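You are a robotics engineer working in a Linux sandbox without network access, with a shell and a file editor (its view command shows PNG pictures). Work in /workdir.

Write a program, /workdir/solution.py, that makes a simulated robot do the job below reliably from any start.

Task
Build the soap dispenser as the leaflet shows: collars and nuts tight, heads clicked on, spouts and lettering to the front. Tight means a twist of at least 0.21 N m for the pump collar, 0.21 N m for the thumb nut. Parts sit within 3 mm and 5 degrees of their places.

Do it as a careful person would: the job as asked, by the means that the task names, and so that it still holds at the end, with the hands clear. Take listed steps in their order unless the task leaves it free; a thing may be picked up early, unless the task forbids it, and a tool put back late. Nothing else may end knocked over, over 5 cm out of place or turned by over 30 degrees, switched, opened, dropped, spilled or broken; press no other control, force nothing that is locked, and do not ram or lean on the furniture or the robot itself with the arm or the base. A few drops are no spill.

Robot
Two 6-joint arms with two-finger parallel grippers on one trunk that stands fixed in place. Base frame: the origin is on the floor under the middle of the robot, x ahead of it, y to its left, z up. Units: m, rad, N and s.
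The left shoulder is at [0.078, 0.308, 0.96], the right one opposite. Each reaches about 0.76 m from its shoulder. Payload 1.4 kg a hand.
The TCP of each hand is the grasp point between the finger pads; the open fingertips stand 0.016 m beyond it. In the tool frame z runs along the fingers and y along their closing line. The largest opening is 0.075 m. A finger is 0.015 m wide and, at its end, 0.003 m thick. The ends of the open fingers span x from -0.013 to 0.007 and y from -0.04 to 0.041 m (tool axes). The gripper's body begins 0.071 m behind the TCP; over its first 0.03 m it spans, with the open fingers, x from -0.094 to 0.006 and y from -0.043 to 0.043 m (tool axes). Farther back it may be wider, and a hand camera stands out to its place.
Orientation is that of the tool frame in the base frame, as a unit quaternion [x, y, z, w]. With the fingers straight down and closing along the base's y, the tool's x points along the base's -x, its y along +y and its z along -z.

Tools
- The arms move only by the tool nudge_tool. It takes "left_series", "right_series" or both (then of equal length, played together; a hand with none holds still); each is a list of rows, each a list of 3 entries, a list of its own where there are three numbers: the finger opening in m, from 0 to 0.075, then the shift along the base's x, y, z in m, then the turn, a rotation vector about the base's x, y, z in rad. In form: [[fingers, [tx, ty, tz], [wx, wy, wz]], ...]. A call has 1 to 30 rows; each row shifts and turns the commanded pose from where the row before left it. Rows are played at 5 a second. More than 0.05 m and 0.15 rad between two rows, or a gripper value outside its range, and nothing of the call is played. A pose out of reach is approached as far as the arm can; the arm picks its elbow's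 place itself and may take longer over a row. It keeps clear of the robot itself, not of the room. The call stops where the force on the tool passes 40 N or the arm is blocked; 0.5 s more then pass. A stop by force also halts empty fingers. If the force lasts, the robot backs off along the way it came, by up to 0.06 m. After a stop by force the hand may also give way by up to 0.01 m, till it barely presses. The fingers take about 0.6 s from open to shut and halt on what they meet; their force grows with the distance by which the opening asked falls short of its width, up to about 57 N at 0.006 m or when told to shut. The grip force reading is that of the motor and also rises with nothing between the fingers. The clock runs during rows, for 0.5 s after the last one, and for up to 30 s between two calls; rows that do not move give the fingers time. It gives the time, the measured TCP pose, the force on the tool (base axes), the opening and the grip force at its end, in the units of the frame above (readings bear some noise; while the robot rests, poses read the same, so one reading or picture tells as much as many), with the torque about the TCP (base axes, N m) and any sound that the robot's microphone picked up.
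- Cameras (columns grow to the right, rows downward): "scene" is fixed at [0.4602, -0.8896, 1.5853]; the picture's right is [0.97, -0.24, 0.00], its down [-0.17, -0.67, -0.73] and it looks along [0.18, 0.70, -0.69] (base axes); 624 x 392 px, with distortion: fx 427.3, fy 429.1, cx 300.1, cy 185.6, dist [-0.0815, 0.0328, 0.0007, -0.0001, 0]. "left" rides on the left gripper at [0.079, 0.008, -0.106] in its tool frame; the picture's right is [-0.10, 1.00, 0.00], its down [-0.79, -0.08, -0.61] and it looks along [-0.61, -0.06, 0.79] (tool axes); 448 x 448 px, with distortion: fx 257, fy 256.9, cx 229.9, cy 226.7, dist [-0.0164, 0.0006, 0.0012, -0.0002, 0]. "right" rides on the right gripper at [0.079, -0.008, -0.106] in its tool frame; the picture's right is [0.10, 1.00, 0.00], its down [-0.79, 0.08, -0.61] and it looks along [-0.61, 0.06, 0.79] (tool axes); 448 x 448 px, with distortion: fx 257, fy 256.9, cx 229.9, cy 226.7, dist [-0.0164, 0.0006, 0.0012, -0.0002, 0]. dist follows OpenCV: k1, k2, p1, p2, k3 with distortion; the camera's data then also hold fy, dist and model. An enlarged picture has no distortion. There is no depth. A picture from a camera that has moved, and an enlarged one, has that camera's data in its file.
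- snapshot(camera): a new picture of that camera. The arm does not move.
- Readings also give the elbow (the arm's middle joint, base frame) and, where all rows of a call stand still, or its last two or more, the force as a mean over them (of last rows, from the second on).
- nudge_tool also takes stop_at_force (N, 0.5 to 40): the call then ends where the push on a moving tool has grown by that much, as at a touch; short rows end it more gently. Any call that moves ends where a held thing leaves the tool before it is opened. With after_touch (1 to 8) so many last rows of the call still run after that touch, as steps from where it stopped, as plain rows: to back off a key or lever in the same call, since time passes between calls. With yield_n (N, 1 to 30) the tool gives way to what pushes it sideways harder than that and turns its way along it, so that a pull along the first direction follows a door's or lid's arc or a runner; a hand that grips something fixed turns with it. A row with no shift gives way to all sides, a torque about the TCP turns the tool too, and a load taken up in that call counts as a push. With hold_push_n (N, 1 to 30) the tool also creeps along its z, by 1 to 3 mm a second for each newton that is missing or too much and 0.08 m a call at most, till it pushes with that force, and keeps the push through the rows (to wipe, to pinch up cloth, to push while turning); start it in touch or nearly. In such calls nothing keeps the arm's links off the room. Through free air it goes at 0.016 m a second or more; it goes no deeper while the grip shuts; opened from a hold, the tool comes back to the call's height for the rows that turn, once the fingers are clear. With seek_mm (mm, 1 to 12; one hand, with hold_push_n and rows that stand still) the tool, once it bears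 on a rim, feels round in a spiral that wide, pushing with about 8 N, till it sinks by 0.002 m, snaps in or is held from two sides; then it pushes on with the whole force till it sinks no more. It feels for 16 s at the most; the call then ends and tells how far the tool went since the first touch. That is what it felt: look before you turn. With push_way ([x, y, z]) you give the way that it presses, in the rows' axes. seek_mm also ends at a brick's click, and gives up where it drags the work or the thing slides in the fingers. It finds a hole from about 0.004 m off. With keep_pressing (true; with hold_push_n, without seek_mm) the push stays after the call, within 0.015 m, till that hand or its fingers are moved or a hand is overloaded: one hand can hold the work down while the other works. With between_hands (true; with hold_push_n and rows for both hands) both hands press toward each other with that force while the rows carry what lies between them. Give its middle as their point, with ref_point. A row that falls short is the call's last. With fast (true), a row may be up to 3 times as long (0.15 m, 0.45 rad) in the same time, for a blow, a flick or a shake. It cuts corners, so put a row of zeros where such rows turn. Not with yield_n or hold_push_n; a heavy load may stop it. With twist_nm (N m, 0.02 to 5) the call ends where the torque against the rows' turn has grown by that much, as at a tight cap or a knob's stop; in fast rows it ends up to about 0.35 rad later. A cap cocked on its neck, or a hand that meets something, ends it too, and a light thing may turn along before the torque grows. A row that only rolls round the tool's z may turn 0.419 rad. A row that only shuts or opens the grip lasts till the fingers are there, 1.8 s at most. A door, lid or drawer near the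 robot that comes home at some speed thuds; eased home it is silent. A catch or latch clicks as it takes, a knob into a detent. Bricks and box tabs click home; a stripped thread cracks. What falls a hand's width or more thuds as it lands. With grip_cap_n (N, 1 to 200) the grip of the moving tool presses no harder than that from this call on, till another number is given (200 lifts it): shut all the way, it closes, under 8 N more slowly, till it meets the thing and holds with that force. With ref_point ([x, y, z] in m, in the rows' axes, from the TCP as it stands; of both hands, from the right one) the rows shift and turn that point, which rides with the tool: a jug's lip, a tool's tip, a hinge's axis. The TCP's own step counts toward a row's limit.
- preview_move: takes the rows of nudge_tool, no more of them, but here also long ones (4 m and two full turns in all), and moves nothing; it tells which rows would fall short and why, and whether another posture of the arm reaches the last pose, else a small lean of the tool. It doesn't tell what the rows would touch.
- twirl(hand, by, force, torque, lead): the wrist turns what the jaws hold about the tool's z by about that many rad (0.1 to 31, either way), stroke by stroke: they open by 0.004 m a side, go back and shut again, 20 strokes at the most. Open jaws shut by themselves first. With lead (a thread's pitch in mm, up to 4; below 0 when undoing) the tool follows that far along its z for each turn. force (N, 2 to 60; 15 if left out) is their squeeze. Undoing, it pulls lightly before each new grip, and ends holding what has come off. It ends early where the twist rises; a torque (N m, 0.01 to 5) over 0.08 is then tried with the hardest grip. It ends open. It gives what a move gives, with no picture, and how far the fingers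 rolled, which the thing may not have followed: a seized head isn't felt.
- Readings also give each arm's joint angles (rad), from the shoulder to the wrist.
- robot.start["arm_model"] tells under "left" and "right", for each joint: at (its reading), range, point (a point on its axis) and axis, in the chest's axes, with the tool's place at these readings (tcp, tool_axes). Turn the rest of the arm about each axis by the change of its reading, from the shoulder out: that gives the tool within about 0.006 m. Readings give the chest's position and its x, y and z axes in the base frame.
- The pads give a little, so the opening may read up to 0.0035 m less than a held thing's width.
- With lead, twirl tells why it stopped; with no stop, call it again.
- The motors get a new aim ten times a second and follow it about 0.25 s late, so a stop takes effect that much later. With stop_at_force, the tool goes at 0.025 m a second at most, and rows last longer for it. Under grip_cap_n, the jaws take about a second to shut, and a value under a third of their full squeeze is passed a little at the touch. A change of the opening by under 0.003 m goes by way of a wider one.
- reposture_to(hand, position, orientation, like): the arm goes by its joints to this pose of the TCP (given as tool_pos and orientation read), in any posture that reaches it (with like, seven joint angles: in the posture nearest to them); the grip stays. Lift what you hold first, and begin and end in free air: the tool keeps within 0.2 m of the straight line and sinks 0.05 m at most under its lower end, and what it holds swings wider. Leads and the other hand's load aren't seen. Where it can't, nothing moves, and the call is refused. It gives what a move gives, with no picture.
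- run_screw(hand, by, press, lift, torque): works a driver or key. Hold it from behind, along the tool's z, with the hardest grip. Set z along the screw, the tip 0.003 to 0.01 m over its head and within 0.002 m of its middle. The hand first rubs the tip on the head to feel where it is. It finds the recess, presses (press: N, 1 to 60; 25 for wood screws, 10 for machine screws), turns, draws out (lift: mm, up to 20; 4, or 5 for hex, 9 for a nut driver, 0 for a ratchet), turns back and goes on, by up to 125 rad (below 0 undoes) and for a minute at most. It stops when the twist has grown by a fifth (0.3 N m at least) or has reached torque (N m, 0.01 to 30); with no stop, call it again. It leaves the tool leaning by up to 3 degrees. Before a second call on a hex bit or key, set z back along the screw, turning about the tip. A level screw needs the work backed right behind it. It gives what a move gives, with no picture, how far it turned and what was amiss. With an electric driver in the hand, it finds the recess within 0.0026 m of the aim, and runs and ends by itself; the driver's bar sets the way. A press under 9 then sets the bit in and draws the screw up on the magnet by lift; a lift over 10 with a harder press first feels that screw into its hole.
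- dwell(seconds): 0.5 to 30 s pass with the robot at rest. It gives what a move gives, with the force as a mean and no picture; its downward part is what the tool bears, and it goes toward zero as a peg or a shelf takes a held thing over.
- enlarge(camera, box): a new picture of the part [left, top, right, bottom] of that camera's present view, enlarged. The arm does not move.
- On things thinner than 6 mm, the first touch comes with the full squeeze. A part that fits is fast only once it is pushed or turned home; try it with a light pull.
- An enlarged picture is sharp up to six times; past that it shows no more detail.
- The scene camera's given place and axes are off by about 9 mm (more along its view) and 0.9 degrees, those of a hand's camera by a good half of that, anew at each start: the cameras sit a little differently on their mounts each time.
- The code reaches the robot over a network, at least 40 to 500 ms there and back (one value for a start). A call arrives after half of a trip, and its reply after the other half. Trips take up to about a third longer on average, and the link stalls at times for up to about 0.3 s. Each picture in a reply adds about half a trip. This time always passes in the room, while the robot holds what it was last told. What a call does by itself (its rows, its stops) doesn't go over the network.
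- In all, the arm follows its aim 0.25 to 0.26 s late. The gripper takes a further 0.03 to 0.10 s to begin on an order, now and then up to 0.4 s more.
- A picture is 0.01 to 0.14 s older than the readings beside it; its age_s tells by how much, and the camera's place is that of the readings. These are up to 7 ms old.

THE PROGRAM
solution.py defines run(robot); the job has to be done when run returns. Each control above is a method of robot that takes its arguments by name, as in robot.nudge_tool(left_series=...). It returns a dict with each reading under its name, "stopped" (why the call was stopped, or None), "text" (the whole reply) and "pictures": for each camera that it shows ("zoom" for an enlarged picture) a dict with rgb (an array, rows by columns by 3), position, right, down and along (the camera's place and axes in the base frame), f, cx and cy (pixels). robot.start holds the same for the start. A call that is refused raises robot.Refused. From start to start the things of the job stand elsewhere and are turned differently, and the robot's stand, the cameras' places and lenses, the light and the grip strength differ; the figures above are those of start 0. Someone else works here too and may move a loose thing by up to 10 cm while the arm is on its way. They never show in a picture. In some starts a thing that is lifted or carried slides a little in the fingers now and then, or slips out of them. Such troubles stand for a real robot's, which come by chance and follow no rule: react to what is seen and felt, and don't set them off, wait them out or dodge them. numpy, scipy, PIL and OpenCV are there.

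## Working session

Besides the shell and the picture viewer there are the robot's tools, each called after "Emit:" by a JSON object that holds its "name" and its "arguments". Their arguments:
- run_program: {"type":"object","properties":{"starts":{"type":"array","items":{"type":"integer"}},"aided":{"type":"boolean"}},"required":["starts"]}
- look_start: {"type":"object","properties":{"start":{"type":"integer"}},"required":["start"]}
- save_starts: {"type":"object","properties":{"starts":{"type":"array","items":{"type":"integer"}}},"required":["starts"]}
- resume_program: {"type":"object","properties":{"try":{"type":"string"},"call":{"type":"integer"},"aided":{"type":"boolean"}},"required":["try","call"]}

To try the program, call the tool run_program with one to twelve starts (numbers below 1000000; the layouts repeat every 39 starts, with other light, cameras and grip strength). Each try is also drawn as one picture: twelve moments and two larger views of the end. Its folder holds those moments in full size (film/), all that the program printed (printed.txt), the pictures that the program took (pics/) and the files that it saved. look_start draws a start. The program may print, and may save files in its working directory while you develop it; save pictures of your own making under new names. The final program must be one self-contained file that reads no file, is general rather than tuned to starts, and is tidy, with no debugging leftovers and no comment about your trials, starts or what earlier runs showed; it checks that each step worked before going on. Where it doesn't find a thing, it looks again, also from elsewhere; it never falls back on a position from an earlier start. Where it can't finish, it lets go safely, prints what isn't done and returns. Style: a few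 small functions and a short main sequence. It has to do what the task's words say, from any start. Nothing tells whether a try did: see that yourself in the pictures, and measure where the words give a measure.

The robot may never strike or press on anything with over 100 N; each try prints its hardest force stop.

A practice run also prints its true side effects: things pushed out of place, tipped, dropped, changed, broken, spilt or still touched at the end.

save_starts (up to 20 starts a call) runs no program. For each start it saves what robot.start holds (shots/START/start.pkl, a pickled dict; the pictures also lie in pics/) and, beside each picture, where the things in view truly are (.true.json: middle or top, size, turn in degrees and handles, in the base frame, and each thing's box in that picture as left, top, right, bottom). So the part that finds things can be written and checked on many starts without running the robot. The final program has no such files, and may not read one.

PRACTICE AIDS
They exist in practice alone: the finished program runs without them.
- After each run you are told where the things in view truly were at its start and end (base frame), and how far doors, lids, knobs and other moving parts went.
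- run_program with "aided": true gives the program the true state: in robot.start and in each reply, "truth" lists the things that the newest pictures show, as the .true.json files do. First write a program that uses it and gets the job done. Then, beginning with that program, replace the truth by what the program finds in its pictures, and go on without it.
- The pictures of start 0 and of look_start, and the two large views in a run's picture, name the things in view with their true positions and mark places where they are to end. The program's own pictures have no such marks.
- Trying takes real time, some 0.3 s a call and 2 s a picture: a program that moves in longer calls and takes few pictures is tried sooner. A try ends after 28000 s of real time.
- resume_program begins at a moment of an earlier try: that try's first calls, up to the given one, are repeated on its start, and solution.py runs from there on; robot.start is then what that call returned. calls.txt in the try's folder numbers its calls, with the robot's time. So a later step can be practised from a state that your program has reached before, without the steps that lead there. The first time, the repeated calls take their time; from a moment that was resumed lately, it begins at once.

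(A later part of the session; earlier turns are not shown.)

```bash
cd /workdir && cat src/c_see.py
```

```text
# ---------------------------------------------------------------- fitting models to pictures

# hue and its tolerance in degrees, least and most saturation
COLOURS = {'green': (135, 35, .25, 1), 'purple': (268, 32, .2, 1), 'orange': (28, 13, .62, 1),
           'gold': (50, 20, .4, 1), 'blue': (208, 22, .22, 1), 'grey': (0, 180, 0, .24), 'black': (0, 180, 0, .5)}
GOOD_FIT, GOOD_FIND = .17, .2


def camera_pose(picture):
    T = shift(picture['position'])
    T[:3, :3] = Rotation.from_matrix(np.c_[picture['right'], picture['down'], picture['along']]).as_matrix()
    return T


class View:
    """An undistorted picture, its edges, and the screens (shape, pose, margin) that stand in the way."""

    def __init__(self, picture, balance=1):
        self.focus, self.centre = picture['f'], np.array([picture['cx'], picture['cy']])
        self.size, self.screens, self.masks = np.array(picture['rgb'].shape[1::-1]), [], {}
        self.smooth = cv2.GaussianBlur((picture['rgb'] * balance).astype(np.float32), (0, 0), 1)
        light = self.smooth.mean(2, keepdims=True)
        layers = np.concatenate([light, 1.5 * (self.smooth - light)], 2)
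        gx, gy = cv2.Sobel(layers, -1, 1, 0) / 8, cv2.Sobel(layers, -1, 0, 1) / 8
        xx, xy, yy = (gx * gx).sum(2), (gx * gy).sum(2), (gy * gy).sum(2)
        floor = 3 * np.sqrt(np.median(xx + yy)) + .024 * cv2.GaussianBlur(light, (0, 0), 4) + .05
        self.tensor = np.stack([xx, xy, yy, floor], 2).astype(np.float32)

    def pixels(self, points):
        return points[..., :2] / points[..., 2:] * self.focus + self.centre

    def rays(self, pixels):
        return np.c_[(pixels - self.centre) / self.focus, np.ones(len(pixels))]

    def mask(self, colour):
        if colour not in self.masks:
            hue, saturation, value = cv2.split(cv2.cvtColor(self.smooth / 255, cv2.COLOR_RGB2HSV))
            middle, tolerance, least, most = COLOURS[colour]
            lit = value < .5 * np.percentile(value, 75) if colour == 'black' else value > .06
            self.masks[colour] = (lit & (abs((hue - middle + 180) % 360 - 180) <= tolerance)
                                  & (saturation >= least) & (saturation <= most))
        return self.masks[colour]

    def inside(self, pixels):
        return ((pixels > 3) & (pixels < self.size - 4)).all(-1)

    def sample(self, layer, pixels):
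        u, v = np.moveaxis(np.clip(np.round(pixels), 0, self.size - 1).astype(int), -1, 0)
        return layer[v, u]

    def screened(self, points, own=None):
        """Which points, given in the camera's frame, lie behind a screen."""
        hidden = np.zeros(len(points), bool)
        for shape, pose, margin in self.screens:
            if shape is not own:
                hidden |= shape.hides(apply(inv(pose), points), inv(pose)[:3, 3], margin)
        return hidden

    def shadow(self, *screens):
        """The pixels that these screens cover."""
        layer = np.zeros(self.size[::-1], np.uint8)
        for shape, pose, _ in screens:
            for ids, _, _ in shape.solids:
                seen = apply(pose, shape.points[ids])
                if seen[:, Z].min() > .01:
                    cv2.fillConvexPoly(layer, cv2.convexHull(self.pixels(seen).astype(np.int32)), 1)
        return cv2.dilate(layer, np.ones((7, 7))) > 0

    def tint(self, shape, T):
        """The share of a shape's visible inside that has its colour."""
        core = apply(T, shape.core)
        core = core[self.inside(self.pixels(core)) & ~self.screened(core, shape)]
        return self.sample(self.mask(shape.colour), self.pixels(core)).mean() if shape.colour and len(core) else 1.

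    def blurred(self, sigma):
        other = copy.copy(self)
        other.tensor = cv2.GaussianBlur(self.tensor, (0, 0), sigma)
        return other

    def edges(self, pixels, normals):
        """The strength of an edge across these normals, raw and on a scale from 0 to 1."""
        xx, xy, yy, floor = np.moveaxis(
            cv2.remap(self.tensor, pixels.astype(np.float32), None, cv2.INTER_LINEAR), -1, 0)
        a, b = normals.astype(np.float32).T[..., None]
        across = np.maximum(xx * a * a + 2 * xy * a * b + yy * b * b, 0)
        strength = np.maximum(np.sqrt(across) - 1.5 * np.sqrt(np.maximum(xx + yy - across, 0)), 0)
        return strength, (strength / (strength + floor + 1e-3)) ** 2


class Outline:
    """Evenly spaced points on the edges of a shape that can be seen in a view."""

    def __init__(self, view, shape, T, step=4., screened=True):
        seen = apply(T, shape.points)
        flat = view.pixels(np.c_[seen[:, :2], np.maximum(seen[:, 2], .005)])
        pairs = [shape.creases]
        for ids, _, outlined in shape.solids:
            if outlined:
                hull = ids[cv2.convexHull(flat[ids].astype(np.float32), returnPoints=False)[:, 0]]
                pairs.append(np.c_[hull, np.roll(hull, -1)])
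        pairs = np.concatenate(pairs)
        pairs = pairs[(seen[pairs, 2] > .02).all(1)]
        lengths = np.linalg.norm(flat[pairs[:, 1]] - flat[pairs[:, 0]], axis=1).clip(0, 2000)
        marks = np.arange(step / 2, lengths.sum(), step)
        which = np.searchsorted(np.cumsum(lengths), marks)
        self.view, self.pairs = view, pairs[which]
        self.shares = 1 - (np.cumsum(lengths)[which] - marks) / lengths[which]
        self.bind(shape)
        if screened:
            self.keep(view.inside(view.pixels(apply(T, self.points))))
            self.keep(~view.screened(apply(T, self.points), shape))
        self.keep(~shape.hides(self.points, inv(T)[:3, 3], -.15 * MM))

    def thinned(self, count, weights=None):
        """Keeps so many points, the more densely the greater their weights."""
        total = np.cumsum(np.ones(len(self.points)) if weights is None else weights)
        self.keep(np.unique(np.searchsorted(total, (np.arange(count) + .5) / count * total[-1])) if len(total) else [])
        return self

    def leverage(self, T, cov):
        """Shares by which the points count if each direction of doubt is to count alike."""
        _, normals, motion = self.project(T)
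        slope = np.einsum('ni,nij->nj', normals, motion)
        shares = (slope @ np.linalg.inv(slope.T @ slope + len(slope) / 10 * np.linalg.inv(cov)) * slope).sum(1)
        shares = np.minimum(shares / shares.mean(), 6) + .3
        return shares / shares.sum()

    def bind(self, shape):
        start, end = shape.points[self.pairs.T]
        self.points, self.tangents = start + self.shares[:, None] * (end - start), unit(end - start)

    def keep(self, chosen):
        for name in 'pairs', 'shares', 'points', 'tangents':
            setattr(self, name, getattr(self, name)[chosen])

    def project(self, T):
        """Pixels and edge normals of the points, and how the pixels move with the pose."""
        seen = apply(T, self.points)
        slope = np.concatenate([np.tile(np.eye(2), (len(seen), 1, 1)), -seen[:, :2, None] / seen[:, 2:, None]], 2)
        slope = slope * (self.view.focus / seen[:, 2:, None]) @ T[:3, :3]
        along = unit(np.einsum('nij,nj->ni', slope, self.tangents))
        motion = np.concatenate([slope, np.cross(self.points[:, None], slope)], 2)
        return self.view.pixels(seen), along[:, ::-1] * [1, -1], motion

    def match(self, T, sigma):
        """For each point the offset of the best edge nearby, its worth, and the offset's slope in the pose."""
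        pixels, normals, motion = self.project(T)
        steps = np.arange(-np.ceil(3 * sigma) - 1, np.ceil(3 * sigma) + 2)
        strength, worth = self.view.edges(pixels[:, None] + steps[:, None] * normals[:, None], normals)
        a, b, c = strength[:, :-2], strength[:, 1:-1], strength[:, 2:]
        offsets = steps[1:-1] + np.clip((a - c) / np.minimum(a - 2 * b + c, -1e-6) / 2, -.5, .5)
        worth = np.where((b >= a) & (b > c), worth[:, 1:-1] * np.exp(-(offsets / sigma) ** 2 / 2), 0)
        best = np.arange(len(pixels)), worth.argmax(1)
        return offsets[best], worth[best], np.einsum('ni,nij->nj', normals, motion)


def ball_grid(radii, limit):
    """Integer points inside an ellipsoid, or None if there are too many."""
    grid = np.zeros((1, 0))
    for k, radius in enumerate(radii):
        ticks = np.arange(-int(radius), int(radius) + 1)
        grid = np.c_[np.repeat(grid, len(ticks), 0), np.tile(ticks, len(grid))]
        grid = grid[((grid / radii[:k + 1]) ** 2).sum(1) <= 1]
        if len(grid) > limit:
            return None
    return grid


def peaks(scores, places, apart, count):
    """Indices of the best scores whose places lie apart."""
    scores, found = scores.copy(), []
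    while len(found) < count and len(scores) and scores.max() > -1:
        found.append(scores.argmax())
        scores[np.linalg.norm(places - places[found[-1]], axis=1) < apart] = -1
    return found


def guesses(view, shape, T, cov, count):
    """Searches the doubt about a pose; gives the likeliest poses and the coarseness in pixels."""
    outline = Outline(view, shape, T)
    if len(outline.points) < 12:
        return [], 0
    pixels, normals, motion = outline.thinned(140, outline.leverage(T, cov)).project(T)
    root = np.linalg.cholesky(cov)
    _, sizes, ways = np.linalg.svd(np.einsum('ni,nij->nj', normals, motion) @ root / len(pixels) ** .5, False)
    step = 2.2
    while (grid := ball_grid(3.2 * sizes / step + 1e-6, 9000)) is None:
        step *= 1.2
    sigmas = grid * step / (sizes + 1e-6)
    moves = sigmas @ ways @ root.T
    spots = pixels[:, None] + (motion @ moves.T).transpose(0, 2, 1)
    scores = view.blurred(step / 2).edges(spots, normals)[1].mean(0) * np.exp(-(sigmas ** 2).sum(1) / 80)
    return [T @ exp6(moves[i]) for i in peaks(scores, grid, 2.3, count)], step


class Fit:
    """A pose refined on the edges in a view, from a guess and against an expectation."""

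    def __init__(self, view, shape, guess, expected, cov, sigma):
        self.pose, self.score, self.count, self.tint, self.surprise = guess, 0, 0, 0, 0
        prior = np.linalg.inv(cov)
        for stage in np.geomspace(max(sigma, 1.2), 1.2, 4):
            outline = Outline(view, shape, self.pose)
            if len(outline.points) < 12:
                return
            for last in 0, 0, 1:
                offsets, worth, slope = outline.match(self.pose, stage)
                self.weight, self.pull = (slope.T * worth / stage ** 2 @ term for term in (slope, offsets))
                off = log6(inv(expected) @ self.pose)
                if not last or stage > 1.3:
                    self.pose = self.pose @ exp6(np.linalg.solve(self.weight + prior, self.pull - prior @ off))
        self.score, self.count, self.surprise = worth @ outline.leverage(self.pose, cov), len(worth), off @ prior @ off
        self.tint = view.tint(shape, self.pose)
        self.temper(outline.points)

    def temper(self, points, flaw=.2 * MM):
        """Limits the trust in the fit by what a small flaw of the model would do to it."""
        middle, eye = points.mean(0), inv(self.pose)[:3, 3]
        ratio = flaw / np.linalg.norm(points.std(0))
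        floor = np.diag([flaw ** 2 / 2] * 3 + [ratio ** 2] * 3)
        floor[:3, :3] += np.outer(middle - eye, middle - eye) * ratio ** 2
        carry = adjoint(shift(middle))
        damp = np.linalg.inv(np.eye(6) + self.weight @ carry @ floor @ carry.T)
        self.weight, self.pull = damp @ self.weight, damp @ self.pull

    def merit(self):
        return self.score * (.4 + .6 * self.tint) * np.exp(-self.surprise / 120)


def best_fit(view, shape, expected, cov, count=3):
    cov = cov + np.diag(doubt(.2, .2, .1, .1) ** 2)
    poses, step = guesses(view, shape, expected, cov, count)
    return max((Fit(view, shape, pose, expected, cov, 1.2 * step) for pose in poses), key=Fit.merit, default=None)


def pinned(view, shape, T, cov, pixels):
    """The doubt about a pose that is left once its place in the picture is known to so many pixels."""
    motion = Outline(view, shape, T, screened=False).project(T)[2].mean(0) / pixels
    return np.linalg.inv(np.linalg.inv(cov + np.diag(doubt(.2, .2, .1, .1) ** 2)) + motion.T @ motion)


def halo(view, shape, T):
    """Points, in the shape's frame, that are seen just outside of it."""
    points = shape.points[cv2.convexHull(view.pixels(apply(T, shape.points)).astype(np.float32), returnPoints=False)[:, 0]]
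    points = np.r_[points, points[:1]]
    along = np.r_[0, np.cumsum(np.linalg.norm(np.diff(points, axis=0), axis=1))]
    ring = np.transpose([np.interp(np.linspace(0, along[-1], 32), along, axis) for axis in points.T])
    sight = unit(ring - inv(T)[:3, 3])
    outward = unit(np.cross(np.gradient(ring, axis=0), sight))
    outward *= np.sign((outward * (ring - ring.mean(0))).sum())
    return ring + outward * (.012 * along[-1] + 3 * T[Z, 3] / view.focus)


def coloured_share(view, colour, pixels):
    clear = view.inside(pixels) & ~view.sample(view.blind, pixels)
    return (view.sample(view.mask(colour), pixels) & clear).sum(-1) / (clear.sum(-1) + 1e-9), clear.mean(-1)


def sightings(view, shape, to_camera, poses, spacing):
    """Scores poses in the room, all turned alike, by colour and by edges blurred to the spacing in pixels."""
    seen = lambda points, places: view.pixels(apply(to_camera, points @ poses[0, :3, :3].T + places[:, None]))
    scores, places = np.zeros(len(poses)), poses[:, :3, 3]
    pixels = seen(shape.core, places)
    tint, in_view = coloured_share(view, shape.colour, pixels)
    tiles = np.where((tint > .55) & (in_view > .45), pixels.mean(1) // (32 * spacing) @ [1, 100], np.nan)
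    for tile in np.unique(tiles[tiles == tiles]):
        ids = np.flatnonzero(tiles == tile)
        ids = ids[np.argsort(-tint[ids])[:400]]
        T = to_camera @ poses[ids[0]]
        outline = Outline(view, shape, T, 2 * spacing, screened=False).thinned(90)
        if len(outline.points) > 5:
            pixels = seen(outline.points, places[ids])
            worth = view.edges(pixels.swapaxes(0, 1), outline.project(T)[1])[1].T
            clear = view.inside(pixels) & ~view.sample(view.blind, pixels)
            spill = coloured_share(view, shape.colour, seen(halo(view, shape, T), places[ids]))[0]
            scores[ids] = ((worth * clear).sum(1) / (.6 * clear.sum(1) + .4 * clear.shape[1])
                           * tint[ids] ** 2 * (1 - spill / 2) ** 3)
    return scores
```

```bash
cd /workdir && cat src/d_arm.py
```

```text
# ---------------------------------------------------------------- what is believed about poses

class Belief:
    """A Kalman filter over the errors of all its members: arms, cameras and things."""

    def __init__(self):
        self.cov, self.members = np.zeros((0, 0)), []

    def join(self, member, size):
        member.belief, member.slot = self, slice(len(self.cov), len(self.cov) + size)
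        self.cov = np.pad(self.cov, (0, size))
        self.members.append(member)

    def fade(self, slot, keep, spread):
        """Scales down what is known of some errors and adds fresh doubt to them."""
        keep = keep * np.ones(len(spread))
        self.cov[slot] *= keep[:, None]
        self.cov[:, slot] *= keep
        self.cov[slot, slot] += np.diag(np.square(spread))

    def relation(self, viewer, thing):
        """The pose of a thing in the viewer's frame, and how it changes with the errors."""
        pose = thing.pose()
        return inv(viewer.pose()) @ pose, adjoint(inv(pose)) @ (thing.twists() - viewer.twists())

    def expect(self, viewer, thing):
        pose, J = self.relation(viewer, thing)
        return pose, J @ self.cov @ J.T

    def learn(self, viewer, thing, seen, weight, pull=0):
        total = np.zeros(len(self.cov))
        for _ in range(3):
            pose, J = self.relation(viewer, thing)
            gain = self.cov @ J.T @ np.linalg.inv(np.eye(6) + weight @ J @ self.cov @ J.T)
            step = gain @ (weight @ (log6(inv(pose) @ seen) + J @ total) + pull) - total
            total += step
            for member in self.members:
                member.correct(step[member.slot])
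        self.cov -= gain @ weight @ J @ self.cov
        self.cov = (self.cov + self.cov.T) / 2


class Thing:
    """Something with a pose in the frame of its parent: the room (None), an arm or another thing."""

    def __init__(self, belief, name, shape=None):
        self.name, self.shape, self.parent, self.local = name, shape, None, None
        belief.join(self, 6)

    def put(self, parent, local, spread, pivot=None):
        self.parent, self.local = parent, local
        self.belief.fade(self.slot, 0, 0 * spread)
        self.loosen(spread, pivot)

    def loosen(self, spread, pivot=None):
        """Adds doubt, in the parent's axes and about the thing's origin or a pivot."""
        lever = adjoint(np.eye(4) if pivot is None else shift(pivot - self.local[:3, 3]))
        self.belief.cov[self.slot, self.slot] += lever * spread ** 2 @ lever.T

    def forget(self):
        self.parent, self.local = None, None

    def placed(self):
        return self.local is not None and (not isinstance(self.parent, Thing) or self.parent.placed())

    def outer(self):
        return self.parent.pose() if self.parent else np.eye(4)

    def pose(self):
        return self.outer() @ self.local

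    def twists(self):
        J = self.parent.twists() if self.parent else np.zeros((6, len(self.belief.cov)))
        J[:, self.slot] = adjoint(self.outer() @ shift(self.local[:3, 3]))
        return J

    def correct(self, step):
        if self.local is not None:
            self.local = nudged(self.local, step)


# ---------------------------------------------------------------- one arm

FRICTION = np.array([[7.5, 3, 4.5, 12.5, 14, 13.5], [0, 2.5, 2.5, 7, 0, 0]]) * 1e-3     # rad, and rad per N m of load
STIFFNESS = np.array([80, 80, 80, 10, 10, 10])           # N m per rad
# A joint's error is an offset, a sag under gravity, a backlash and a drift that changes as the arm moves.
ERRORS = np.array([[0] * 6, [0, 1, 3, 7, 7, 0], [-3, -1, 0, 0, -2, -3], [0] * 6]) * 1e-3
ERROR_SPREAD = np.array([[35] * 6, [0, 1, 2, 5, 5, 0], [1.5, 1, 1, 1, 2, 2], [1.5, 1.5, 2, 4, 4, 4]]) * 1e-3


class Arm:
    def __init__(self, robot, belief, name):
        self.robot, self.name, self.side = robot, name, 1 if name == 'left' else -1
        self.base, self.lens = np.array([.06, .3 * self.side, .96]), robot.start['pictures'][name]
        gripper_grey = self.lens['rgb'][370:440, 160:300].mean((0, 1))
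        self.balance = gripper_grey.mean() / gripper_grey
        belief.join(self, ERRORS.size)
        belief.fade(self.slot, 0, ERROR_SPREAD.ravel())
        self.errors, self.way, self.sag, self.held, self.snapped = ERRORS.copy(), np.zeros(6), np.zeros(6), None, False
        self.opening, self.command = WIDEST, self.tool_reading(robot.start)
        self.q = solve_joints(self.base, self.command)
        self.read(robot.start)
        self.mount = inv(self.command) @ camera_pose(self.lens)
        self.camera = Thing(belief, 'camera')
        self.camera.put(self, self.mount, doubt(4.5, 4.5, .4, .4))

    def tool_reading(self, reply):
        T = shift(reply[self.name + '_tool_pos'])
        T[:3, :3] = Rotation.from_quat(reply[self.name + '_orientation']).as_matrix()
        return T

    def read(self, reply):
        self.width, self.squeeze = reply[self.name + '_gripper_width'], reply[self.name + '_gripper_force']
        self.twist = reply[self.name + '_ft_torque'][Z]
        self.snapped |= 'snap' in reply['text']
        self.arrive(solve_joints(self.base, self.tool_reading(reply)))

    def arrive(self, q, jolt=0.):
        keep = np.exp(-np.linalg.norm(q - self.q) / .6 - jolt)
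        self.q = q
        self.errors[-1] *= keep
        self.belief.fade(slice(self.slot.stop - 6, self.slot.stop), keep, ERROR_SPREAD[-1] * np.sqrt(1 - keep ** 2))

    def causes(self, q):
        return np.array([np.ones(6), gravity_torques(joint_frames(self.base, q)), self.way, np.ones(6)])

    def error(self, q):
        return (self.errors * self.causes(q)).sum(0)

    def dead_band(self, q):
        """How far friction lets each joint trail its command."""
        return FRICTION[0] + FRICTION[1] * abs(gravity_torques(joint_frames(self.base, q)))

    def joints(self):
        return self.q + self.error(self.q)

    def frames(self):
        return joint_frames(self.base, self.joints())

    def pose(self):
        return self.frames()[-1]

    def bodies(self, margin=0):
        frames, shapes = self.frames(), (*limb_shapes(margin), hand_shape(round(self.width / MM)))
        return list(zip(shapes, frames[[2, 6, 6]]))

    def twists(self):
        J = np.zeros((6, len(self.belief.cov)))
        J[:, self.slot] = np.tile(joint_twists(self.frames(), np.zeros(3)), 4) * self.causes(self.q).ravel()
        return J

    def correct(self, step):
        self.errors += step.reshape(-1, 6)

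    def slack(self, T):
        """How far the joints stay from their limits in one or many tool poses."""
        q = solve_joints(self.base, T)
        read = q - self.errors[0]
        return np.minimum(np.minimum(read - LOWEST, HIGHEST - read).min(-1), q[..., 2] - LOWEST[2])

    def send(self, commands, **options):
        """Plays commanded joint angles, one a row."""
        rows, limit = [], np.array([.049, .148]) * (3 if options.get('fast') else 1)
        for q in commands:
            target = joint_frames(self.base, np.clip(q, LOWEST, HIGHEST))[-1]
            step = gap(self.command, target)
            count = int((np.linalg.norm(step.reshape(2, 3), axis=1) / limit).max()) + 1
            rows += [[self.opening, *(step / count).reshape(2, 3).tolist()]] * count
            self.command = target
        for first in range(0, len(rows), 30):
            reply = self.robot.nudge_tool(**{self.name + '_series': rows[first:first + 30]}, **options)
            self.read(reply)
            if reply['stopped'] or 'out of reach' in reply['text']:
                self.command = self.tool_reading(reply)
                raise Trouble(f'the {self.name} arm was stopped: {reply["stopped"] or "out of reach"}')
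        return reply

    def follow(self, path, pace=1., hold=2, lead=0, **options):
        """Moves along true joint angles, leading each joint by its dead band; tells which way each went last."""
        path = np.array([self.q] + [q - self.error(q) for q in path])
        tools = [joint_frames(self.base, q)[-1] for q in path]
        steps = np.linalg.norm(np.reshape(list(map(gap, tools, tools[1:])), (-1, 2, 3)), axis=2)
        along = np.r_[0, np.cumsum((steps / [.04, .125]).max(1) / pace + 1e-6)]
        count = int(along[-1] + 1.6 * min(along[-1], 1)) + 1
        speed = np.minimum(np.minimum(.55 * np.arange(1, count + 1), .15 * np.arange(count, 0, -1) ** 1.6), 1)
        marks = np.cumsum(speed) / speed.sum() * along[-1]
        commands, anchor, way = [], self.q, np.zeros(6)
        for q in np.transpose([np.interp(marks, along, joint) for joint in path.T]):
            moves = abs(q - anchor) > .003
            way, anchor = np.where(moves, np.sign(q - anchor), way), np.where(moves, q, anchor)
            commands.append(q + self.sag + lead + self.dead_band(q) * way - self.errors[2] * (way - self.way) * abs(way))
        self.way = np.where(way, way, self.way)
        self.send(commands + commands[-1:] * hold, **options)
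        return way

    def sweep(self, poses, **options):
        """Moves through tool poses in free air, by the joints."""
        corners = [self.joints(), *solve_joints(self.base, np.array(poses))]
        way = self.follow([q for a, b in zip(corners, corners[1:]) for q in np.linspace(a, b, 7)[1:]], **options)
        lag = solve_joints(self.base, self.command) - self.q - self.dead_band(self.q) * way
        self.sag = np.clip(self.sag + .3 * np.clip(lag - self.sag, -.02, .02) * abs(way), -.02, .02)

    def slide(self, *poses, pace=.4, **options):
        """Moves through tool poses along straight lines."""
        corners = [self.pose(), *poses]
        line = [between(a, b, share) for a, b in zip(corners, poses) for share in (.25, .5, .75, 1)]
        self.follow(solve_joints(self.base, np.array(line)), pace, **options)

    def miss(self, target, tip, above):
        """How far the tool's point tip is off a target and how the joints change that.

        With a height above the target, the miss is that of the spot where sinking would bring it down.
        """
        frames = self.frames()
        now = frames[-1] @ shift(tip)
        miss, J = gap(now, target @ shift(tip)), joint_twists(frames, now[:3, 3])
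        shear = np.eye(6) - np.outer(J[:, 1] / J[Z, 1] * [1, 1, 0, 1, 1, 1] * bool(above), np.eye(6)[Z])
        return shear @ miss + above * np.eye(6)[Z], shear @ J

    def trim(self, target, tip, allowed, above=0, tries=6):
        """Taps the sticky joints until the miss is as small as allowed; tells whether it already was."""
        urge, asked, before = np.zeros(6), np.zeros(6), self.q
        for count in range(tries):
            miss, J = self.miss(target, tip, above)
            if (abs(miss) < allowed).all():
                return count == 0
            step = least_effort(J / allowed[:, None], miss / allowed)
            stuck = (step * asked > 0) & ((self.q - before) * np.sign(asked) < .4 * abs(asked))
            urge = np.where(stuck, np.minimum(urge + .35, 1), 0)
            tap = np.sign(step) * self.dead_band(self.q) * (1.25 + urge) + np.clip(1.4 * step, -.02, .02)
            asked, before = step, self.q
            self.send(self.q + self.sag + step + np.outer([1, 0, 0], tap * (step != 0)))
            self.way = np.clip(self.way + (self.q - before) * (step != 0) / .0025, -1, 1)
        return False

    def pushing(self, force):
        """How far the commanded joint angles must lead for the fingers to push with a force."""
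        frames = self.frames()
        return force @ joint_twists(frames, apply(frames[-1], PINCH))[:3] / STIFFNESS

    def sink(self, depth, force):
        """Lowers the hand by its shoulder alone; tells whether it got so deep without pressing harder than force."""
        height, push = lambda: apply(self.pose(), PINCH)[Z], -2
        floor, self.way[1] = height() - depth, 1
        while height() > floor and push <= force:
            before, lead = height(), self.sag + self.pushing(-max(push, 0) * UP)
            lead[1] += self.dead_band(self.q)[1] + .014 + .004 * min(push, 0)
            self.send([self.q + lead] * 2)
            push = push + max(1, push / 3) if before - height() < .7 * MM else min(push, max(push - 1, -2))
        return height() <= floor

    def press(self, force):
        lead = self.sag + self.pushing(-force * UP)
        lead[1] += self.dead_band(self.q)[1]
        self.send([self.q + lead] * 2)

    def relax(self, opening):
        """Stops bearing on what the fingers hold, then opens them."""
        self.send([self.q + self.sag] * 2)
        self.grip(opening)

    def grip(self, opening, force=200):
        self.opening = float(np.clip(opening, 0, WIDEST))
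        self.send([solve_joints(self.base, self.command)], grip_cap_n=force)

    def photograph(self, points=None, margin=.01):
        """An enlarged view of these points of the room, or the whole view."""
        size = len(self.lens['rgb']) - 1
        middle, half = np.full(2, size / 2), size / 2
        if points is not None:
            seen = apply(inv(self.camera.pose()), points)
            depth = np.maximum(seen[:, 2:], .04)
            pixels = np.clip(seen[:, :2] / depth * self.lens['f'] + [self.lens['cx'], self.lens['cy']], 0, size)
            half = np.clip(np.ptp(pixels, axis=0).max() / 2 + margin * self.lens['f'] / depth.mean(), 38, half)
            middle = np.clip((pixels.min(0) + pixels.max(0)) / 2, half, size - half)
        picture = self.robot.enlarge(camera=self.name, box=np.r_[middle - half, middle + half].tolist())['pictures']['zoom']
        self.arrive(solve_joints(self.base, camera_pose(picture) @ inv(self.mount)), .03)
        return View(picture, self.balance)


def least_effort(J, miss):
    """Joint steps that remove a scaled miss, sparing the big joints and leaving alone all that it can."""
    ease = np.array([1.5, 1.5, 1, 6, 6, 6]) * 1e-3 * max(1, abs(miss).max() / 2)
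    solve = lambda free: ease * free * np.linalg.solve(
        (J * ease * free).T @ (J * ease * free) + .1 * np.eye(6), (J * ease * free).T @ miss)
    free = np.ones(6)
    for joint in 2, 0, 1, 5, 3, 4:
        trial = free * (np.arange(6) != joint)
        if abs(miss - J @ solve(trial)).max() < .7:
            free = trial
    return solve(free)
```

```bash
cd /workdir && cat src/e_cell.py
```

```text
# ---------------------------------------------------------------- the work place and how it is looked at

NESTED, ADRIFT = doubt(1.5, .4, 2, 2), doubt(60, .4, .3, 8)


def apparent_radius(view, arm, shape):
    """About how many pixels a shape on the table reaches from its middle."""
    return view.focus / (arm.camera.pose()[Z, 3] - TABLE) * np.linalg.norm(np.ptp(shape.points, axis=0)) / 2.4


class Seat(collections.namedtuple('Seat', 'parent local entry clear mouth rest lead')):
    """Where a part belongs.

    Above that place it meets the tight fit at entry, is free of all at clear and meets its thread, whose pitch is
    lead, at rest; mouth is the height of the tight fit's rim.
    """

    def pose(self):
        return self.parent.pose() @ self.local

    def height(self, thing):
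        return (inv(self.pose()) @ thing.pose())[Z, 3]

    def holds(self, thing):
        return thing.parent is self.parent and self.height(thing) < .0025 + (self.entry if self.lead else 0)


def seats(cell):
    """Every part with its seat, in the leaflet's order."""
    def on(parent, x, y, z, entry, clear=0, mouth=0, rest=0, lead=0):
        sizes = np.array([entry, clear or entry, mouth or entry, rest, lead]) * MM
        return Seat(parent, shift(x * MM, y * MM, z * MM), *sizes)

    bracket, rows = cell.bracket, sorted(ROWS.values())
    return {**{plate: on(bracket, -34, y, 15, 11) for plate, y in zip(cell.plates[::-1], rows)},
            **{refill: on(bracket, 0, y, 5, 21) for refill, y in zip(cell.refills[::-1], rows)},
            **{insert: on(refill, 0, 0, 11.5, 35.5, 112.5, 112.5) for insert, refill in zip(cell.inserts, cell.refills)},
            **{collar: on(refill, 0, 0, 111.5, 15, 39, rest=9.5, lead=3) for collar, refill in zip(cell.collars, cell.refills)},
            cell.bar: on(bracket, 0, 0, 113.8, 22.2, 41),
            **{nut: on(bracket, 0, y, 121.8, 14.2, rest=9, lead=1.25) for nut, y in zip(cell.nuts, POSTS)},
            **{head: on(insert, 0, 0, 130.8, 8.2) for head, insert in zip(cell.heads, cell.inserts)}}


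class Cell:
    """The arms, the things, and what the cameras tell about them."""

    def __init__(self, robot):
        self.belief = belief = Belief()
        self.left, self.right = self.arms = [Arm(robot, belief, name) for name in ('left', 'right')]
        self.mats = [Thing(belief, 'left mat', left_mat_shape(True)), Thing(belief, 'right mat', right_mat_shape())]
        self.room, self.shelf = room_shape(), Shape().box((-100, 130), (-420, 420), (840, 895))
        self.bracket = Thing(belief, 'bracket', bracket_shape())
        self.plates = [Thing(belief, colour + ' plate', plate_shape(colour)) for colour in ROWS]
        self.refills = [Thing(belief, colour + ' refill', refill_shape(colour)) for colour in ROWS]
        self.inserts, self.collars, self.heads, self.nuts = (
            [Thing(belief, f'{name} {k + 1}', shape()) for k in range(count)] for name, shape, count in (
                ('insert', insert_shape, 3), ('collar', collar_shape, 3), ('head', head_shape, 3),
                ('nut', nut_shape, 2)))
        self.bar = Thing(belief, 'lock bar', bar_shape())
        self.things = [member for member in belief.members if getattr(member, 'shape', None)]
        self.seats, self.missing = seats(self), {}

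    def other(self, arm):
        return self.arms[arm is self.left]

    def known(self, *but):
        return [thing for thing in self.things if thing.placed() and thing not in but]

    def floor(self, points):
        """Index of the mat under each point, or -1 for the table."""
        index = np.full(len(points), -1)
        for k, mat in enumerate(self.mats):
            if mat.local is not None:
                block = mat.shape.blocks[0]
                index[(abs(apply(inv(mat.pose()), points) - block[:3]) < block[3:6])[:, :2].all(1)] = k
        return index

    def hang_screens(self, view, arm, thing):
        to_camera = inv(arm.camera.pose())
        view.screens = [(other.shape, to_camera @ other.pose(), 0 if other is thing.parent else .6 * MM)
                        for other in self.known(thing)]
        view.screens += [(shape, to_camera @ pose, 4 * MM) for shape, pose in self.other(arm).bodies()]
        view.screens += [(arm.bodies()[-1][0], to_camera @ arm.pose(), 1.5 * MM)]

    def measure(self, view, arm, thing, least=GOOD_FIT):
        """Fits a thing near where it is believed to be, and learns from the fit if it is good."""
        self.hang_screens(view, arm, thing)
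        fit = best_fit(view, thing.shape, *self.belief.expect(arm.camera, thing))
        good = fit is not None and fit.surprise < 45 and (fit.score > .38 or fit.count >= 25 and fit.merit() > least)
        if good:
            self.belief.learn(arm.camera, thing, fit.pose, fit.weight, fit.pull)
        return good

    def look(self, arm, *things, at=None, margin=.012, least=GOOD_FIT):
        """Measures things in one picture that frames them, or the points at; tells which were seen."""
        points = np.concatenate([apply(thing.pose(), thing.shape.points) for thing in things]) if at is None else at
        view = arm.photograph(points, margin)
        return [self.measure(view, arm, thing, least) for thing in things]

    def measure_fingers(self, arm):
        """Learns from the fingers' outline how the camera sits on the hand."""
        view = arm.photograph(apply(arm.pose(), np.zeros((1, 3))), arm.width / 2 + .024)
        fit = best_fit(view, hand_shape(round(arm.width / MM)), *self.belief.expect(arm.camera, arm), 5)
        good = fit is not None and fit.merit() > .25
        if good:
            self.belief.learn(arm.camera, arm, fit.pose, fit.weight, fit.pull)
        return good

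    def resting_poses(self, view, arm, thing, region, spacing, yaws):
        """Batches of poses, turned alike, in which a thing could rest on pixels of its colour."""
        shape, camera = thing.shape, arm.camera.pose()
        mask = cv2.dilate(view.mask(shape.colour).astype(np.uint8), np.ones((5, 5))) | view.blind
        pixels = np.mgrid[:view.size[0]:spacing, :view.size[1]:spacing].reshape(2, -1).T
        rays = view.rays(pixels[view.sample(mask, pixels) > 0]) @ camera[:3, :3].T
        rays = rays[rays[:, Z] < -.1]
        bulk = shape.blocks[shape.blocks[:, 3:6].prod(1).argmax(), :3]
        for rest in shape.rests:
            on = lambda level: camera[:3, 3] + rays * ((level + apply(rest, bulk)[Z] - camera[Z, 3]) / rays[:, Z])[:, None]
            places = on(TABLE + MAT * ((self.floor(on(TABLE + MAT / 2)) >= 0) | (thing in self.mats)))
            places = places[region(places)]
            for yaw in yaws(rest) if len(places) else ():
                poses = np.tile(turn(Z, yaw) @ rest, (len(places), 1, 1))
                poses[:, :3, 3] = places - poses[0, :3, :3] @ bulk
                yield poses

    def likely_poses(self, view, arm, thing, region, sector, spacing):
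        shape, to_camera = thing.shape, inv(arm.camera.pose())
        step = np.clip(1.5 * spacing / apparent_radius(view, arm, shape), 3 * DEG, 15 * DEG)

        def yaws(rest):
            half = min(sector, np.pi / len(shape.turns)) if rest[Z, Z] ** 2 > .99 else np.pi
            return np.arange(-int(half / step), int(half / step) + 1) * step

        batches, blurred = list(self.resting_poses(view, arm, thing, region, spacing, yaws)), view.blurred(spacing / 2)
        if not batches:
            return []
        poses = np.concatenate(batches)
        scores = np.concatenate([sightings(blurred, shape, to_camera, batch, spacing) for batch in batches])
        best = np.argsort(-scores)[:min(3000, (scores > scores.max() / 3).sum())]
        marks = np.c_[poses[best, :3, 3], poses[best, 2, :3] * .03, poses[best, :2, 2] * .03, poses[best, :2, 0] * .03 / len(shape.turns)]
        return [poses[best[k]] for k in peaks(scores[best], marks, .018, 6)]

    def discover(self, view, arm, thing, region, sector=np.pi, nests=()):
        """Searches a view for a thing that sits in one of its nests, or rests in a region, turned within a sector."""
        thing.forget()
        self.hang_screens(view, arm, thing)
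        view.blind = view.shadow(*view.screens[-4:])
        spacing = int(np.clip(apparent_radius(view, arm, thing.shape) / 16, 3, 11))
        for options in lambda: nests, lambda: [(None, T) for T in self.likely_poses(view, arm, thing, region, sector, spacing)]:
            tried = [(*self.try_pose(view, arm, thing, *option, spacing), option) for option in options()]
            merit, fit, (parent, local) = max(tried, key=lambda entry: entry[0], default=(0, None, (None, None)))
            if merit > GOOD_FIND:
                thing.put(parent, local, NESTED if parent else ADRIFT)
                return fit
        thing.forget()

    def try_pose(self, view, arm, thing, parent, local, spacing):
        thing.put(parent, local, NESTED if parent else ADRIFT)
        if self.crowded(thing):
            return 0, None
        self.hang_screens(view, arm, thing)
        shape, (expected, cov) = thing.shape, self.belief.expect(arm.camera, thing)
        fit = best_fit(view, shape, expected, cov if parent else pinned(view, shape, expected, cov, spacing), 2)
        if not fit or fit.count < 20:
            return 0, None
        spill = 0 if parent else coloured_share(view, shape.colour, view.pixels(apply(fit.pose, halo(view, shape, fit.pose))))[0]
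        return fit.merit() * fit.tint * (1 - spill / 2) ** 2, fit

    def crowded(self, thing):
        """Whether a thing, as it is believed to lie, would be deep inside another."""
        core = apply(thing.pose(), thing.shape.core)
        return any((other.shape.distance(apply(inv(other.pose()), core)) < 0).mean() > .3
                   for other in self.known(thing, *self.mats))
```

```bash
cd /workdir && cat src/f_move.py src/g_plan.py
```

```text
# ---------------------------------------------------------------- moving without touching

def obstacles(cell, *but):
    fixed = [(cell.shelf, np.eye(4))]
    if cell.mats[1].local is not None:
        fixed.append((cell.room, cell.mats[1].pose()))
    return fixed + [(thing.shape, thing.pose()) for thing in cell.known(*but)]


def surroundings(cell, arm):
    return obstacles(cell, arm.held) + cell.other(arm).bodies(45)


def clearance(balls, poses, bodies, far=.05):
    """For each pose, the least distance from spheres in its frame to these bodies."""
    centres = balls[:, :3] @ poses[:, :3, :3].swapaxes(1, 2) + poses[:, None, :3, 3]
    radii, room = np.tile(balls[:, 3], (len(poses), 1)), np.full(centres.shape[:2], far)
    for shape, pose in bodies:
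        local = apply(inv(pose), centres)
        near = (abs(local - shape.middle()) < np.ptp(shape.points, axis=0) / 2 + far + radii[..., None]).all(2)
        room[near] = np.minimum(room[near], shape.distance(local[near]) - radii[near])
    return room.min(1)


def as_balls(points):
    return np.c_[points, np.zeros(len(points))]


def laden_balls(arm):
    load = [as_balls(apply(arm.held.local, arm.held.shape.cloud))] if arm.held else []
    return np.concatenate([hand_balls(arm.width), hand_balls(max(arm.width, arm.opening)), *load])


def raised(arm, T, height):
    """A pose within reach that is like T, but at least so high."""
    outward = unit((T[:3, 3] - arm.base) * [1, 1, 0])
    lift = UP * max(height - T[Z, 3], 0)
    options = np.array([nudged(T, np.r_[lift - .06 * k * outward * DEG * 6, np.cross(outward, UP) * k * 3 * DEG])
                        for k in range(16)])
    return options[np.minimum(arm.slack(options), .03).argmax()]


def rate_way(arm, corners, bodies):
    """The length of a way through tool poses, a cost for flying close or low, and how deep it would strike."""
    joints, balls = [arm.joints(), *solve_joints(arm.base, np.array(corners))], laden_balls(arm)
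    poses = np.array([joint_frames(arm.base, q)[-1] for a, b in zip(joints, joints[1:])
                      for q in np.linspace(a, b, int(abs(b - a).max() / .035) + 2)])
    steps = np.diff(poses[:, :3, 3], axis=0)
    along, room = np.r_[0, np.cumsum(np.linalg.norm(steps, axis=1))], clearance(balls, poses, bodies)
    wanted = np.minimum(np.minimum(room[0] + .2 * along, room[-1] + .2 * (along[-1] - along)), .03)
    low = (poses[1:, Z, :3] @ balls[:, :3].T - balls[:, 3]).min(1) + poses[1:, Z, 3] < TABLE + .135
    risk = 60 * max((wanted - room).max() - .002, 0) + 3 * max(np.linalg.norm(steps[low, :2], axis=1).sum() - .05, 0)
    return along[-1], risk, min(room[0], room[-1], 0) - room.min()


def ways_to(arm, target):
    yield [target]
    for height in np.arange(.85, 1.11, .05):
        start, end = (raised(arm, T, height) for T in (arm.pose(), target))
        yield [start, end, target]
        yield [start, home(arm), end, target]


def go(cell, arm, target, hold=3):
    """Takes the hand to a pose by the shortest way that keeps clear of everything."""
    bodies, ways = surroundings(cell, arm), []
    for corners in ways_to(arm, target):
        length, risk, depth = rate_way(arm, corners, bodies)
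        ways.append((length + risk, depth, corners))
        if not risk and (len(corners) < 4 or ways[-1][0] < ways[-2][0] - .3):
            break
    _, depth, corners = min(ways, key=lambda way: way[0])
    if depth > .002:
        raise Trouble(f'the {arm.name} hand has no free way')
    arm.sweep(corners, hold=hold)


def home(arm):
    return hand_at([.27, .34 * arm.side, 1.07], 0, 15 * DEG)


def take_turn(cell, arm):
    """Sends the other arm home before this one works."""
    other = cell.other(arm)
    if np.linalg.norm(gap(other.pose(), home(other))[:3]) > .06:
        go(cell, other, home(other), hold=0)


def vantage(cell, arm, point, distance, yaw=0., pitch=15., room=.035, drawback=lambda eye: 0):
    """A free pose from which the camera sees a point well, near the given yaw off the arm's line and pitch."""
    line = np.arctan2(*(point - arm.base)[1::-1])
    options = np.array(list(itertools.product(range(-90, 91, 15), range(-16, 57, 8), (8, 16, 24), (1, 1.15, 1.3, 1.6))))
    poses = np.array([hand_at([0, 0, 0], line + a * DEG, b * DEG) for a, b, _, _ in options])
    sight = np.c_[-np.sin(options[:, 2] * DEG), 0 * options[:, 2], np.cos(options[:, 2] * DEG)] * options[:, 3:] * distance
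    poses[:, :3, 3] = point - np.einsum('nij,nj->ni', poses[:, :3, :3], sight + arm.mount[:3, 3])
    costs = (((options - [yaw, pitch, 18, 1]) / [30, 15, 10, .25]) ** 2).sum(1)
    order = np.argsort(costs)
    order = order[arm.slack(poses[order]) > .06][:300]
    order = order[clearance(laden_balls(arm), poses[order], surroundings(cell, arm), room + .001) > room]
    least, best = np.inf, None
    for k in itertools.takewhile(lambda k: costs[k] < least, order):
        cost = costs[k] + drawback(apply(poses[k], arm.mount[:3, 3]))
        if cost < least:
            least, best = cost, poses[k]
    return best


def view_from(cell, arm, point, distance, yaw=0., pitch=15., room=.035):
    take_turn(cell, arm)
    pose = vantage(cell, arm, np.asarray(point), distance, yaw, pitch, room)
    if pose is not None:
        go(cell, arm, pose)
    return pose is not None


# ---------------------------------------------------------------- finding things

def centre(thing):
    return apply(thing.pose(), thing.shape.middle())


def within(point, radius):
    return lambda places: np.linalg.norm((places - point)[:, :2], axis=1) < radius


def on_table(cell):
    def region(places):
        x, y, _ = apply(inv(cell.mats[1].pose()), places).T
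        return (x > -.29) & (x < np.where(y > .42, .22, .07)) & (y > -.4) & (y < 1.03)
    return region


def search_near(cell, arm, thing, place, radius=.03, **options):
    """Searches for a thing around a place, from near by and enlarged, and learns from what is seen."""
    size = np.linalg.norm(np.ptp(thing.shape.points, axis=0))
    for yaw in 0, 40:
        if view_from(cell, arm, place, .17 + radius + .55 * size, yaw, 10, .05):
            view = arm.photograph(place[None], radius + .55 * size)
            fit = cell.discover(view, arm, thing, within(place, radius + size / 4), nests=nests(cell, thing), **options)
            if fit:
                cell.belief.learn(arm.camera, thing, fit.pose, fit.weight, fit.pull)
                return True
    thing.forget()
    return False


def comb(cell, things, lookouts, region, distance=.4, **options):
    """Looks at places (arm, point, yaw) one after another until all these things are found."""
    for arm, point, yaw in lookouts:
        if things and view_from(cell, arm, point, distance, yaw, 10):
            view = arm.photograph()
            glimpsed = [thing for thing in things if cell.discover(view, arm, thing, region, **options)]
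            found = [thing for thing in glimpsed if search_near(cell, arm, thing, centre(thing), **options)]
            things = [thing for thing in things if thing not in found]
    if things:
        raise Trouble('cannot find the ' + ', '.join(thing.name for thing in things))


def calibrate(cell, arm, mat):
    """Finds how the camera sits, finds the arm's mat, and learns the joints' errors from several views of it."""
    for opening in .02, .04, .03, .012:
        arm.grip(opening)
        if cell.measure_fingers(arm) and opening > .02:
            break
    arm.opening = WIDEST
    lookouts = [(arm, [x, y * arm.side, TABLE], 0) for y in (.3, .45, .15) for x in (.43, .55, .33)]
    comb(cell, [mat], lookouts, lambda places: places[:, Y] * arm.side > 0, .46, sector=20 * DEG)
    for yaw, pitch, distance in (0, 30, .4), (-60, 15, .38), (-30, -5, .36), (60, 15, .38), (30, 35, .36):
        if view_from(cell, arm, centre(mat) * [1, 1, 0] + UP * TABLE, distance, yaw, pitch, .05):
            cell.look(arm, mat)


def nests(cell, thing):
    """Where a part may sit in the kit's holders or, once it was lost, in its seat: (parent, pose in it)."""
    (left, right), found = cell.mats, []
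    if thing in cell.plates:
        found = [(left, shift(.075, y, 0)) for y in (.09, 0, -.09)]
    if thing in cell.inserts:
        found = [(right, shift(0, y, .0035)) for y in (.062, 0, -.062)]
    if thing is cell.bar:
        found = [(left, shift(0, 0, .008))]
    if thing in cell.missing and (seat := cell.seats.get(thing)) and seat.parent.placed():
        found += [(seat.parent, seat.local @ shift(0, 0, z)) for z in np.arange(0, min(seat.entry, .016), .002)]
    return found


def take_stock(cell, arm, mat, things):
    """Finds the small parts on a mat; gives those that are not there."""
    middle = centre(mat) * [1, 1, 0] + UP * TABLE
    for yaw, ahead in (0, .02), (0, .12), (-35, .06), (35, .06):
        if things and view_from(cell, arm, middle + [ahead, 0, ahead / 2], .3, yaw):
            view = arm.photograph(apply(mat.pose(), mat.shape.points), .02)
            cell.measure(view, arm, mat)
            for thing in list(things):
                region = lambda places: (cell.floor(places) == cell.mats.index(mat)) & (not nests(cell, thing))
                fit = cell.discover(view, arm, thing, region, nests=nests(cell, thing))
                if fit:
                    cell.belief.learn(arm.camera, thing, fit.pose, fit.weight, fit.pull)
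                    things.remove(thing)
    return things


def table_lookouts(cell, point):
    """Places from which to search the table, those near a point first."""
    places = apply(cell.mats[1].pose(), [(x, y, 0) for x in (-.17, .03) for y in (-.2, .05, .3, .55, .8)])
    places = sorted(places, key=lambda place: np.linalg.norm(place - point))
    return [(cell.arms[int(place[Y] < -.05)], place, yaw) for yaw in (0, 45, -45) for place in places]


def survey(cell):
    for arm in cell.arms:
        arm.sweep([home(arm)])
    for arm, mat in zip(cell.arms, cell.mats):
        calibrate(cell, arm, mat)
    cell.mats[0].shape = left_mat_shape()
    missing = take_stock(cell, cell.right, cell.mats[1], cell.inserts + cell.collars + cell.nuts + cell.heads)
    between_mats = (centre(cell.mats[0]) + centre(cell.mats[1])) / 2 * [1, 1, 0] + UP * TABLE
    lookouts = [(cell.right, between_mats, 0), *table_lookouts(cell, between_mats)]
    comb(cell, [cell.bracket], lookouts, on_table(cell), .42)
    for arm in cell.right, cell.left:
        if view_from(cell, arm, centre(cell.bracket), .36, 0, 20):
            cell.look(arm, cell.bracket)
    missing += take_stock(cell, cell.left, cell.mats[0], cell.plates + [cell.bar])
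    comb(cell, cell.refills + missing, table_lookouts(cell, centre(cell.mats[0]) + [.1, 0, 0]), on_table(cell), .4)


# ---------------------------------------------------------------- choosing grips and stopovers

def pitch_of(tools):
    return np.arctan2(-tools[..., Z, X], -tools[..., Z, Z])


def backed_off(tools, distance):
    """Tool poses drawn back and up from what the open fingers are around."""
    out = tools.copy()
    out[..., :3, 3] += distance * unit(UP - tools[..., :3, Z])
    return out


def pose_costs(arm, tools, *also):
    """How awkward tool poses are for an arm that must also reach some others; infinite if it cannot."""
    slack = np.min([arm.slack(poses) for poses in (tools, *also)], 0)
    tilt = ((pitch_of(tools) - 20 * DEG) / (35 * DEG)) ** 2 + (tools[..., Z, Y] / .4) ** 2
    roll = (solve_joints(arm.base, tools)[..., 5] / 1.8) ** 2
    return np.where(slack > .03, (.12 / (abs(slack) + .03)) ** 2 + tilt + roll, np.inf)


def crowding(tools, opening, bodies):
    """A cost for how near the open hand comes to these bodies; infinite if it touches them."""
    room = np.array([clearance(hand_balls(opening), tools, [body], .01) for body in bodies])
    return np.where(room.min(0) > 0, ((1 - room / .01) ** 2).sum(0), np.inf)


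def grip_costs(cell, thing, grips, poses, rise):
    """The cost of holding a thing in each of these poses (rows) with each arm and grip (columns)."""
    tools, widths, extras = map(np.array, zip(*grips))
    tools, bodies = poses[:, None] @ tools, obstacles(cell, thing)
    costs = np.stack([pose_costs(arm, tools, shift(rise * UP) @ tools, backed_off(tools, .06)) for arm in cell.arms], 1)
    lowest = (tools[..., Z, :3] @ BODY_BALLS[:, :3].T - BODY_BALLS[:, 3]).min(-1) * MM + tools[..., Z, 3]
    costs += np.where(lowest > TABLE, extras, np.inf)[:, None]
    costs[:, [arm.held not in (None, thing) for arm in cell.arms]] = np.inf
    for width in np.unique(widths):
        rows, columns = np.nonzero(np.isfinite(costs).any(1) & (widths == width))
        costs[rows, :, columns] += crowding(tools[rows, columns], width + .012, bodies)[:, None]
    return costs.reshape(len(poses), -1)


def free_places(cell, thing, least_y=-1, count=5):
    """Poses in which a thing could rest on open, level ground, all ways round."""
    grid = np.array(list(itertools.product(np.arange(-.2, .12, .02), np.arange(.1, .98, .02), [0])))
    places = apply(cell.mats[1].pose(), grid[grid[:, Y] > least_y])
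    reach = np.ptp(thing.shape.points, axis=0).max() / 2
    floors = np.array([cell.floor(places + step) for step in circle(reach, 0, count=8)])
    places[:, Z] = TABLE + MAT * (floors[0] >= 0)
    spots = np.array([shift(place + .024 * UP) for place in places])
    bodies = [body for body in obstacles(cell, thing) if body[0] is not cell.room]
    room = clearance(np.array([[0, 0, .1, 0]]), spots, [(cell.room, cell.mats[1].pose())], .12)
    for shape, pose in bodies:
        points = apply(pose, shape.cloud)
        points = points[points[:, Z] > TABLE + MAT + .003]
        if len(points):
            room = np.minimum(room, np.linalg.norm(places[:, None, :2] - points[:, :2], axis=2).min(1))
    far = np.min([np.linalg.norm((places - arm.base)[:, :2], axis=1) for arm in cell.arms], 0)
    scores = np.where((np.ptp(floors, axis=0) == 0) & (room > reach + .012), 1 + room - 2 * (far - .38) ** 2, -1)
    return np.array([shift(places[k]) @ turn(Z, yaw) @ rest for k in peaks(scores, places, .07, count)
                     for yaw in np.arange(0, 360, 20) * DEG for rest in thing.shape.rests]).reshape(-1, 4, 4)


def lift_out(cell, thing):
    """How far a thing must rise straight up to come free of what it sits in."""
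    if thing.parent is cell.seats[thing].parent:
        return cell.seats[thing].clear + .01
    return .128 if thing.parent and thing in cell.inserts else .022


def first_grips(cell, thing):
    """The grips to choose from, and what it costs to begin with each of them in each hand."""
    if thing.parent not in cell.arms:
        return thing.shape.grips, grip_costs(cell, thing, thing.shape.grips, thing.pose()[None], lift_out(cell, thing))[0]
    grips = [Grip(inv(thing.local), thing.parent.width, 0), *thing.shape.grips]
    return grips, np.where(np.arange(2 * len(grips)) == cell.arms.index(thing.parent) * len(grips), 0, np.inf)


def plan_move(cell, thing, goals, rise):
    """The arm and grip for the first move towards one of the goal poses, where it ends, and whether that is the goal."""
    grips, start = first_grips(cell, thing)
    ends, onward = goals, grip_costs(cell, thing, grips, goals, rise)
    if (start + onward).min() > 6 and len(stops := free_places(cell, thing)):
        ends, resting = np.r_[goals, stops], grip_costs(cell, thing, grips, stops, .02)
        for _ in range(3):
            onward = np.r_[onward[:len(goals)], resting + 3 + (resting + onward.min(0)).min(1)[:, None]]
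    end, option = np.unravel_index((start + onward).argmin(), onward.shape)
    if not np.isfinite(start[option] + onward[end, option]):
        raise Trouble(f'no grip brings the {thing.name} to its place')
    side, index = divmod(option, len(grips))
    return cell.arms[side], grips[index], ends[end], end < len(goals)
```

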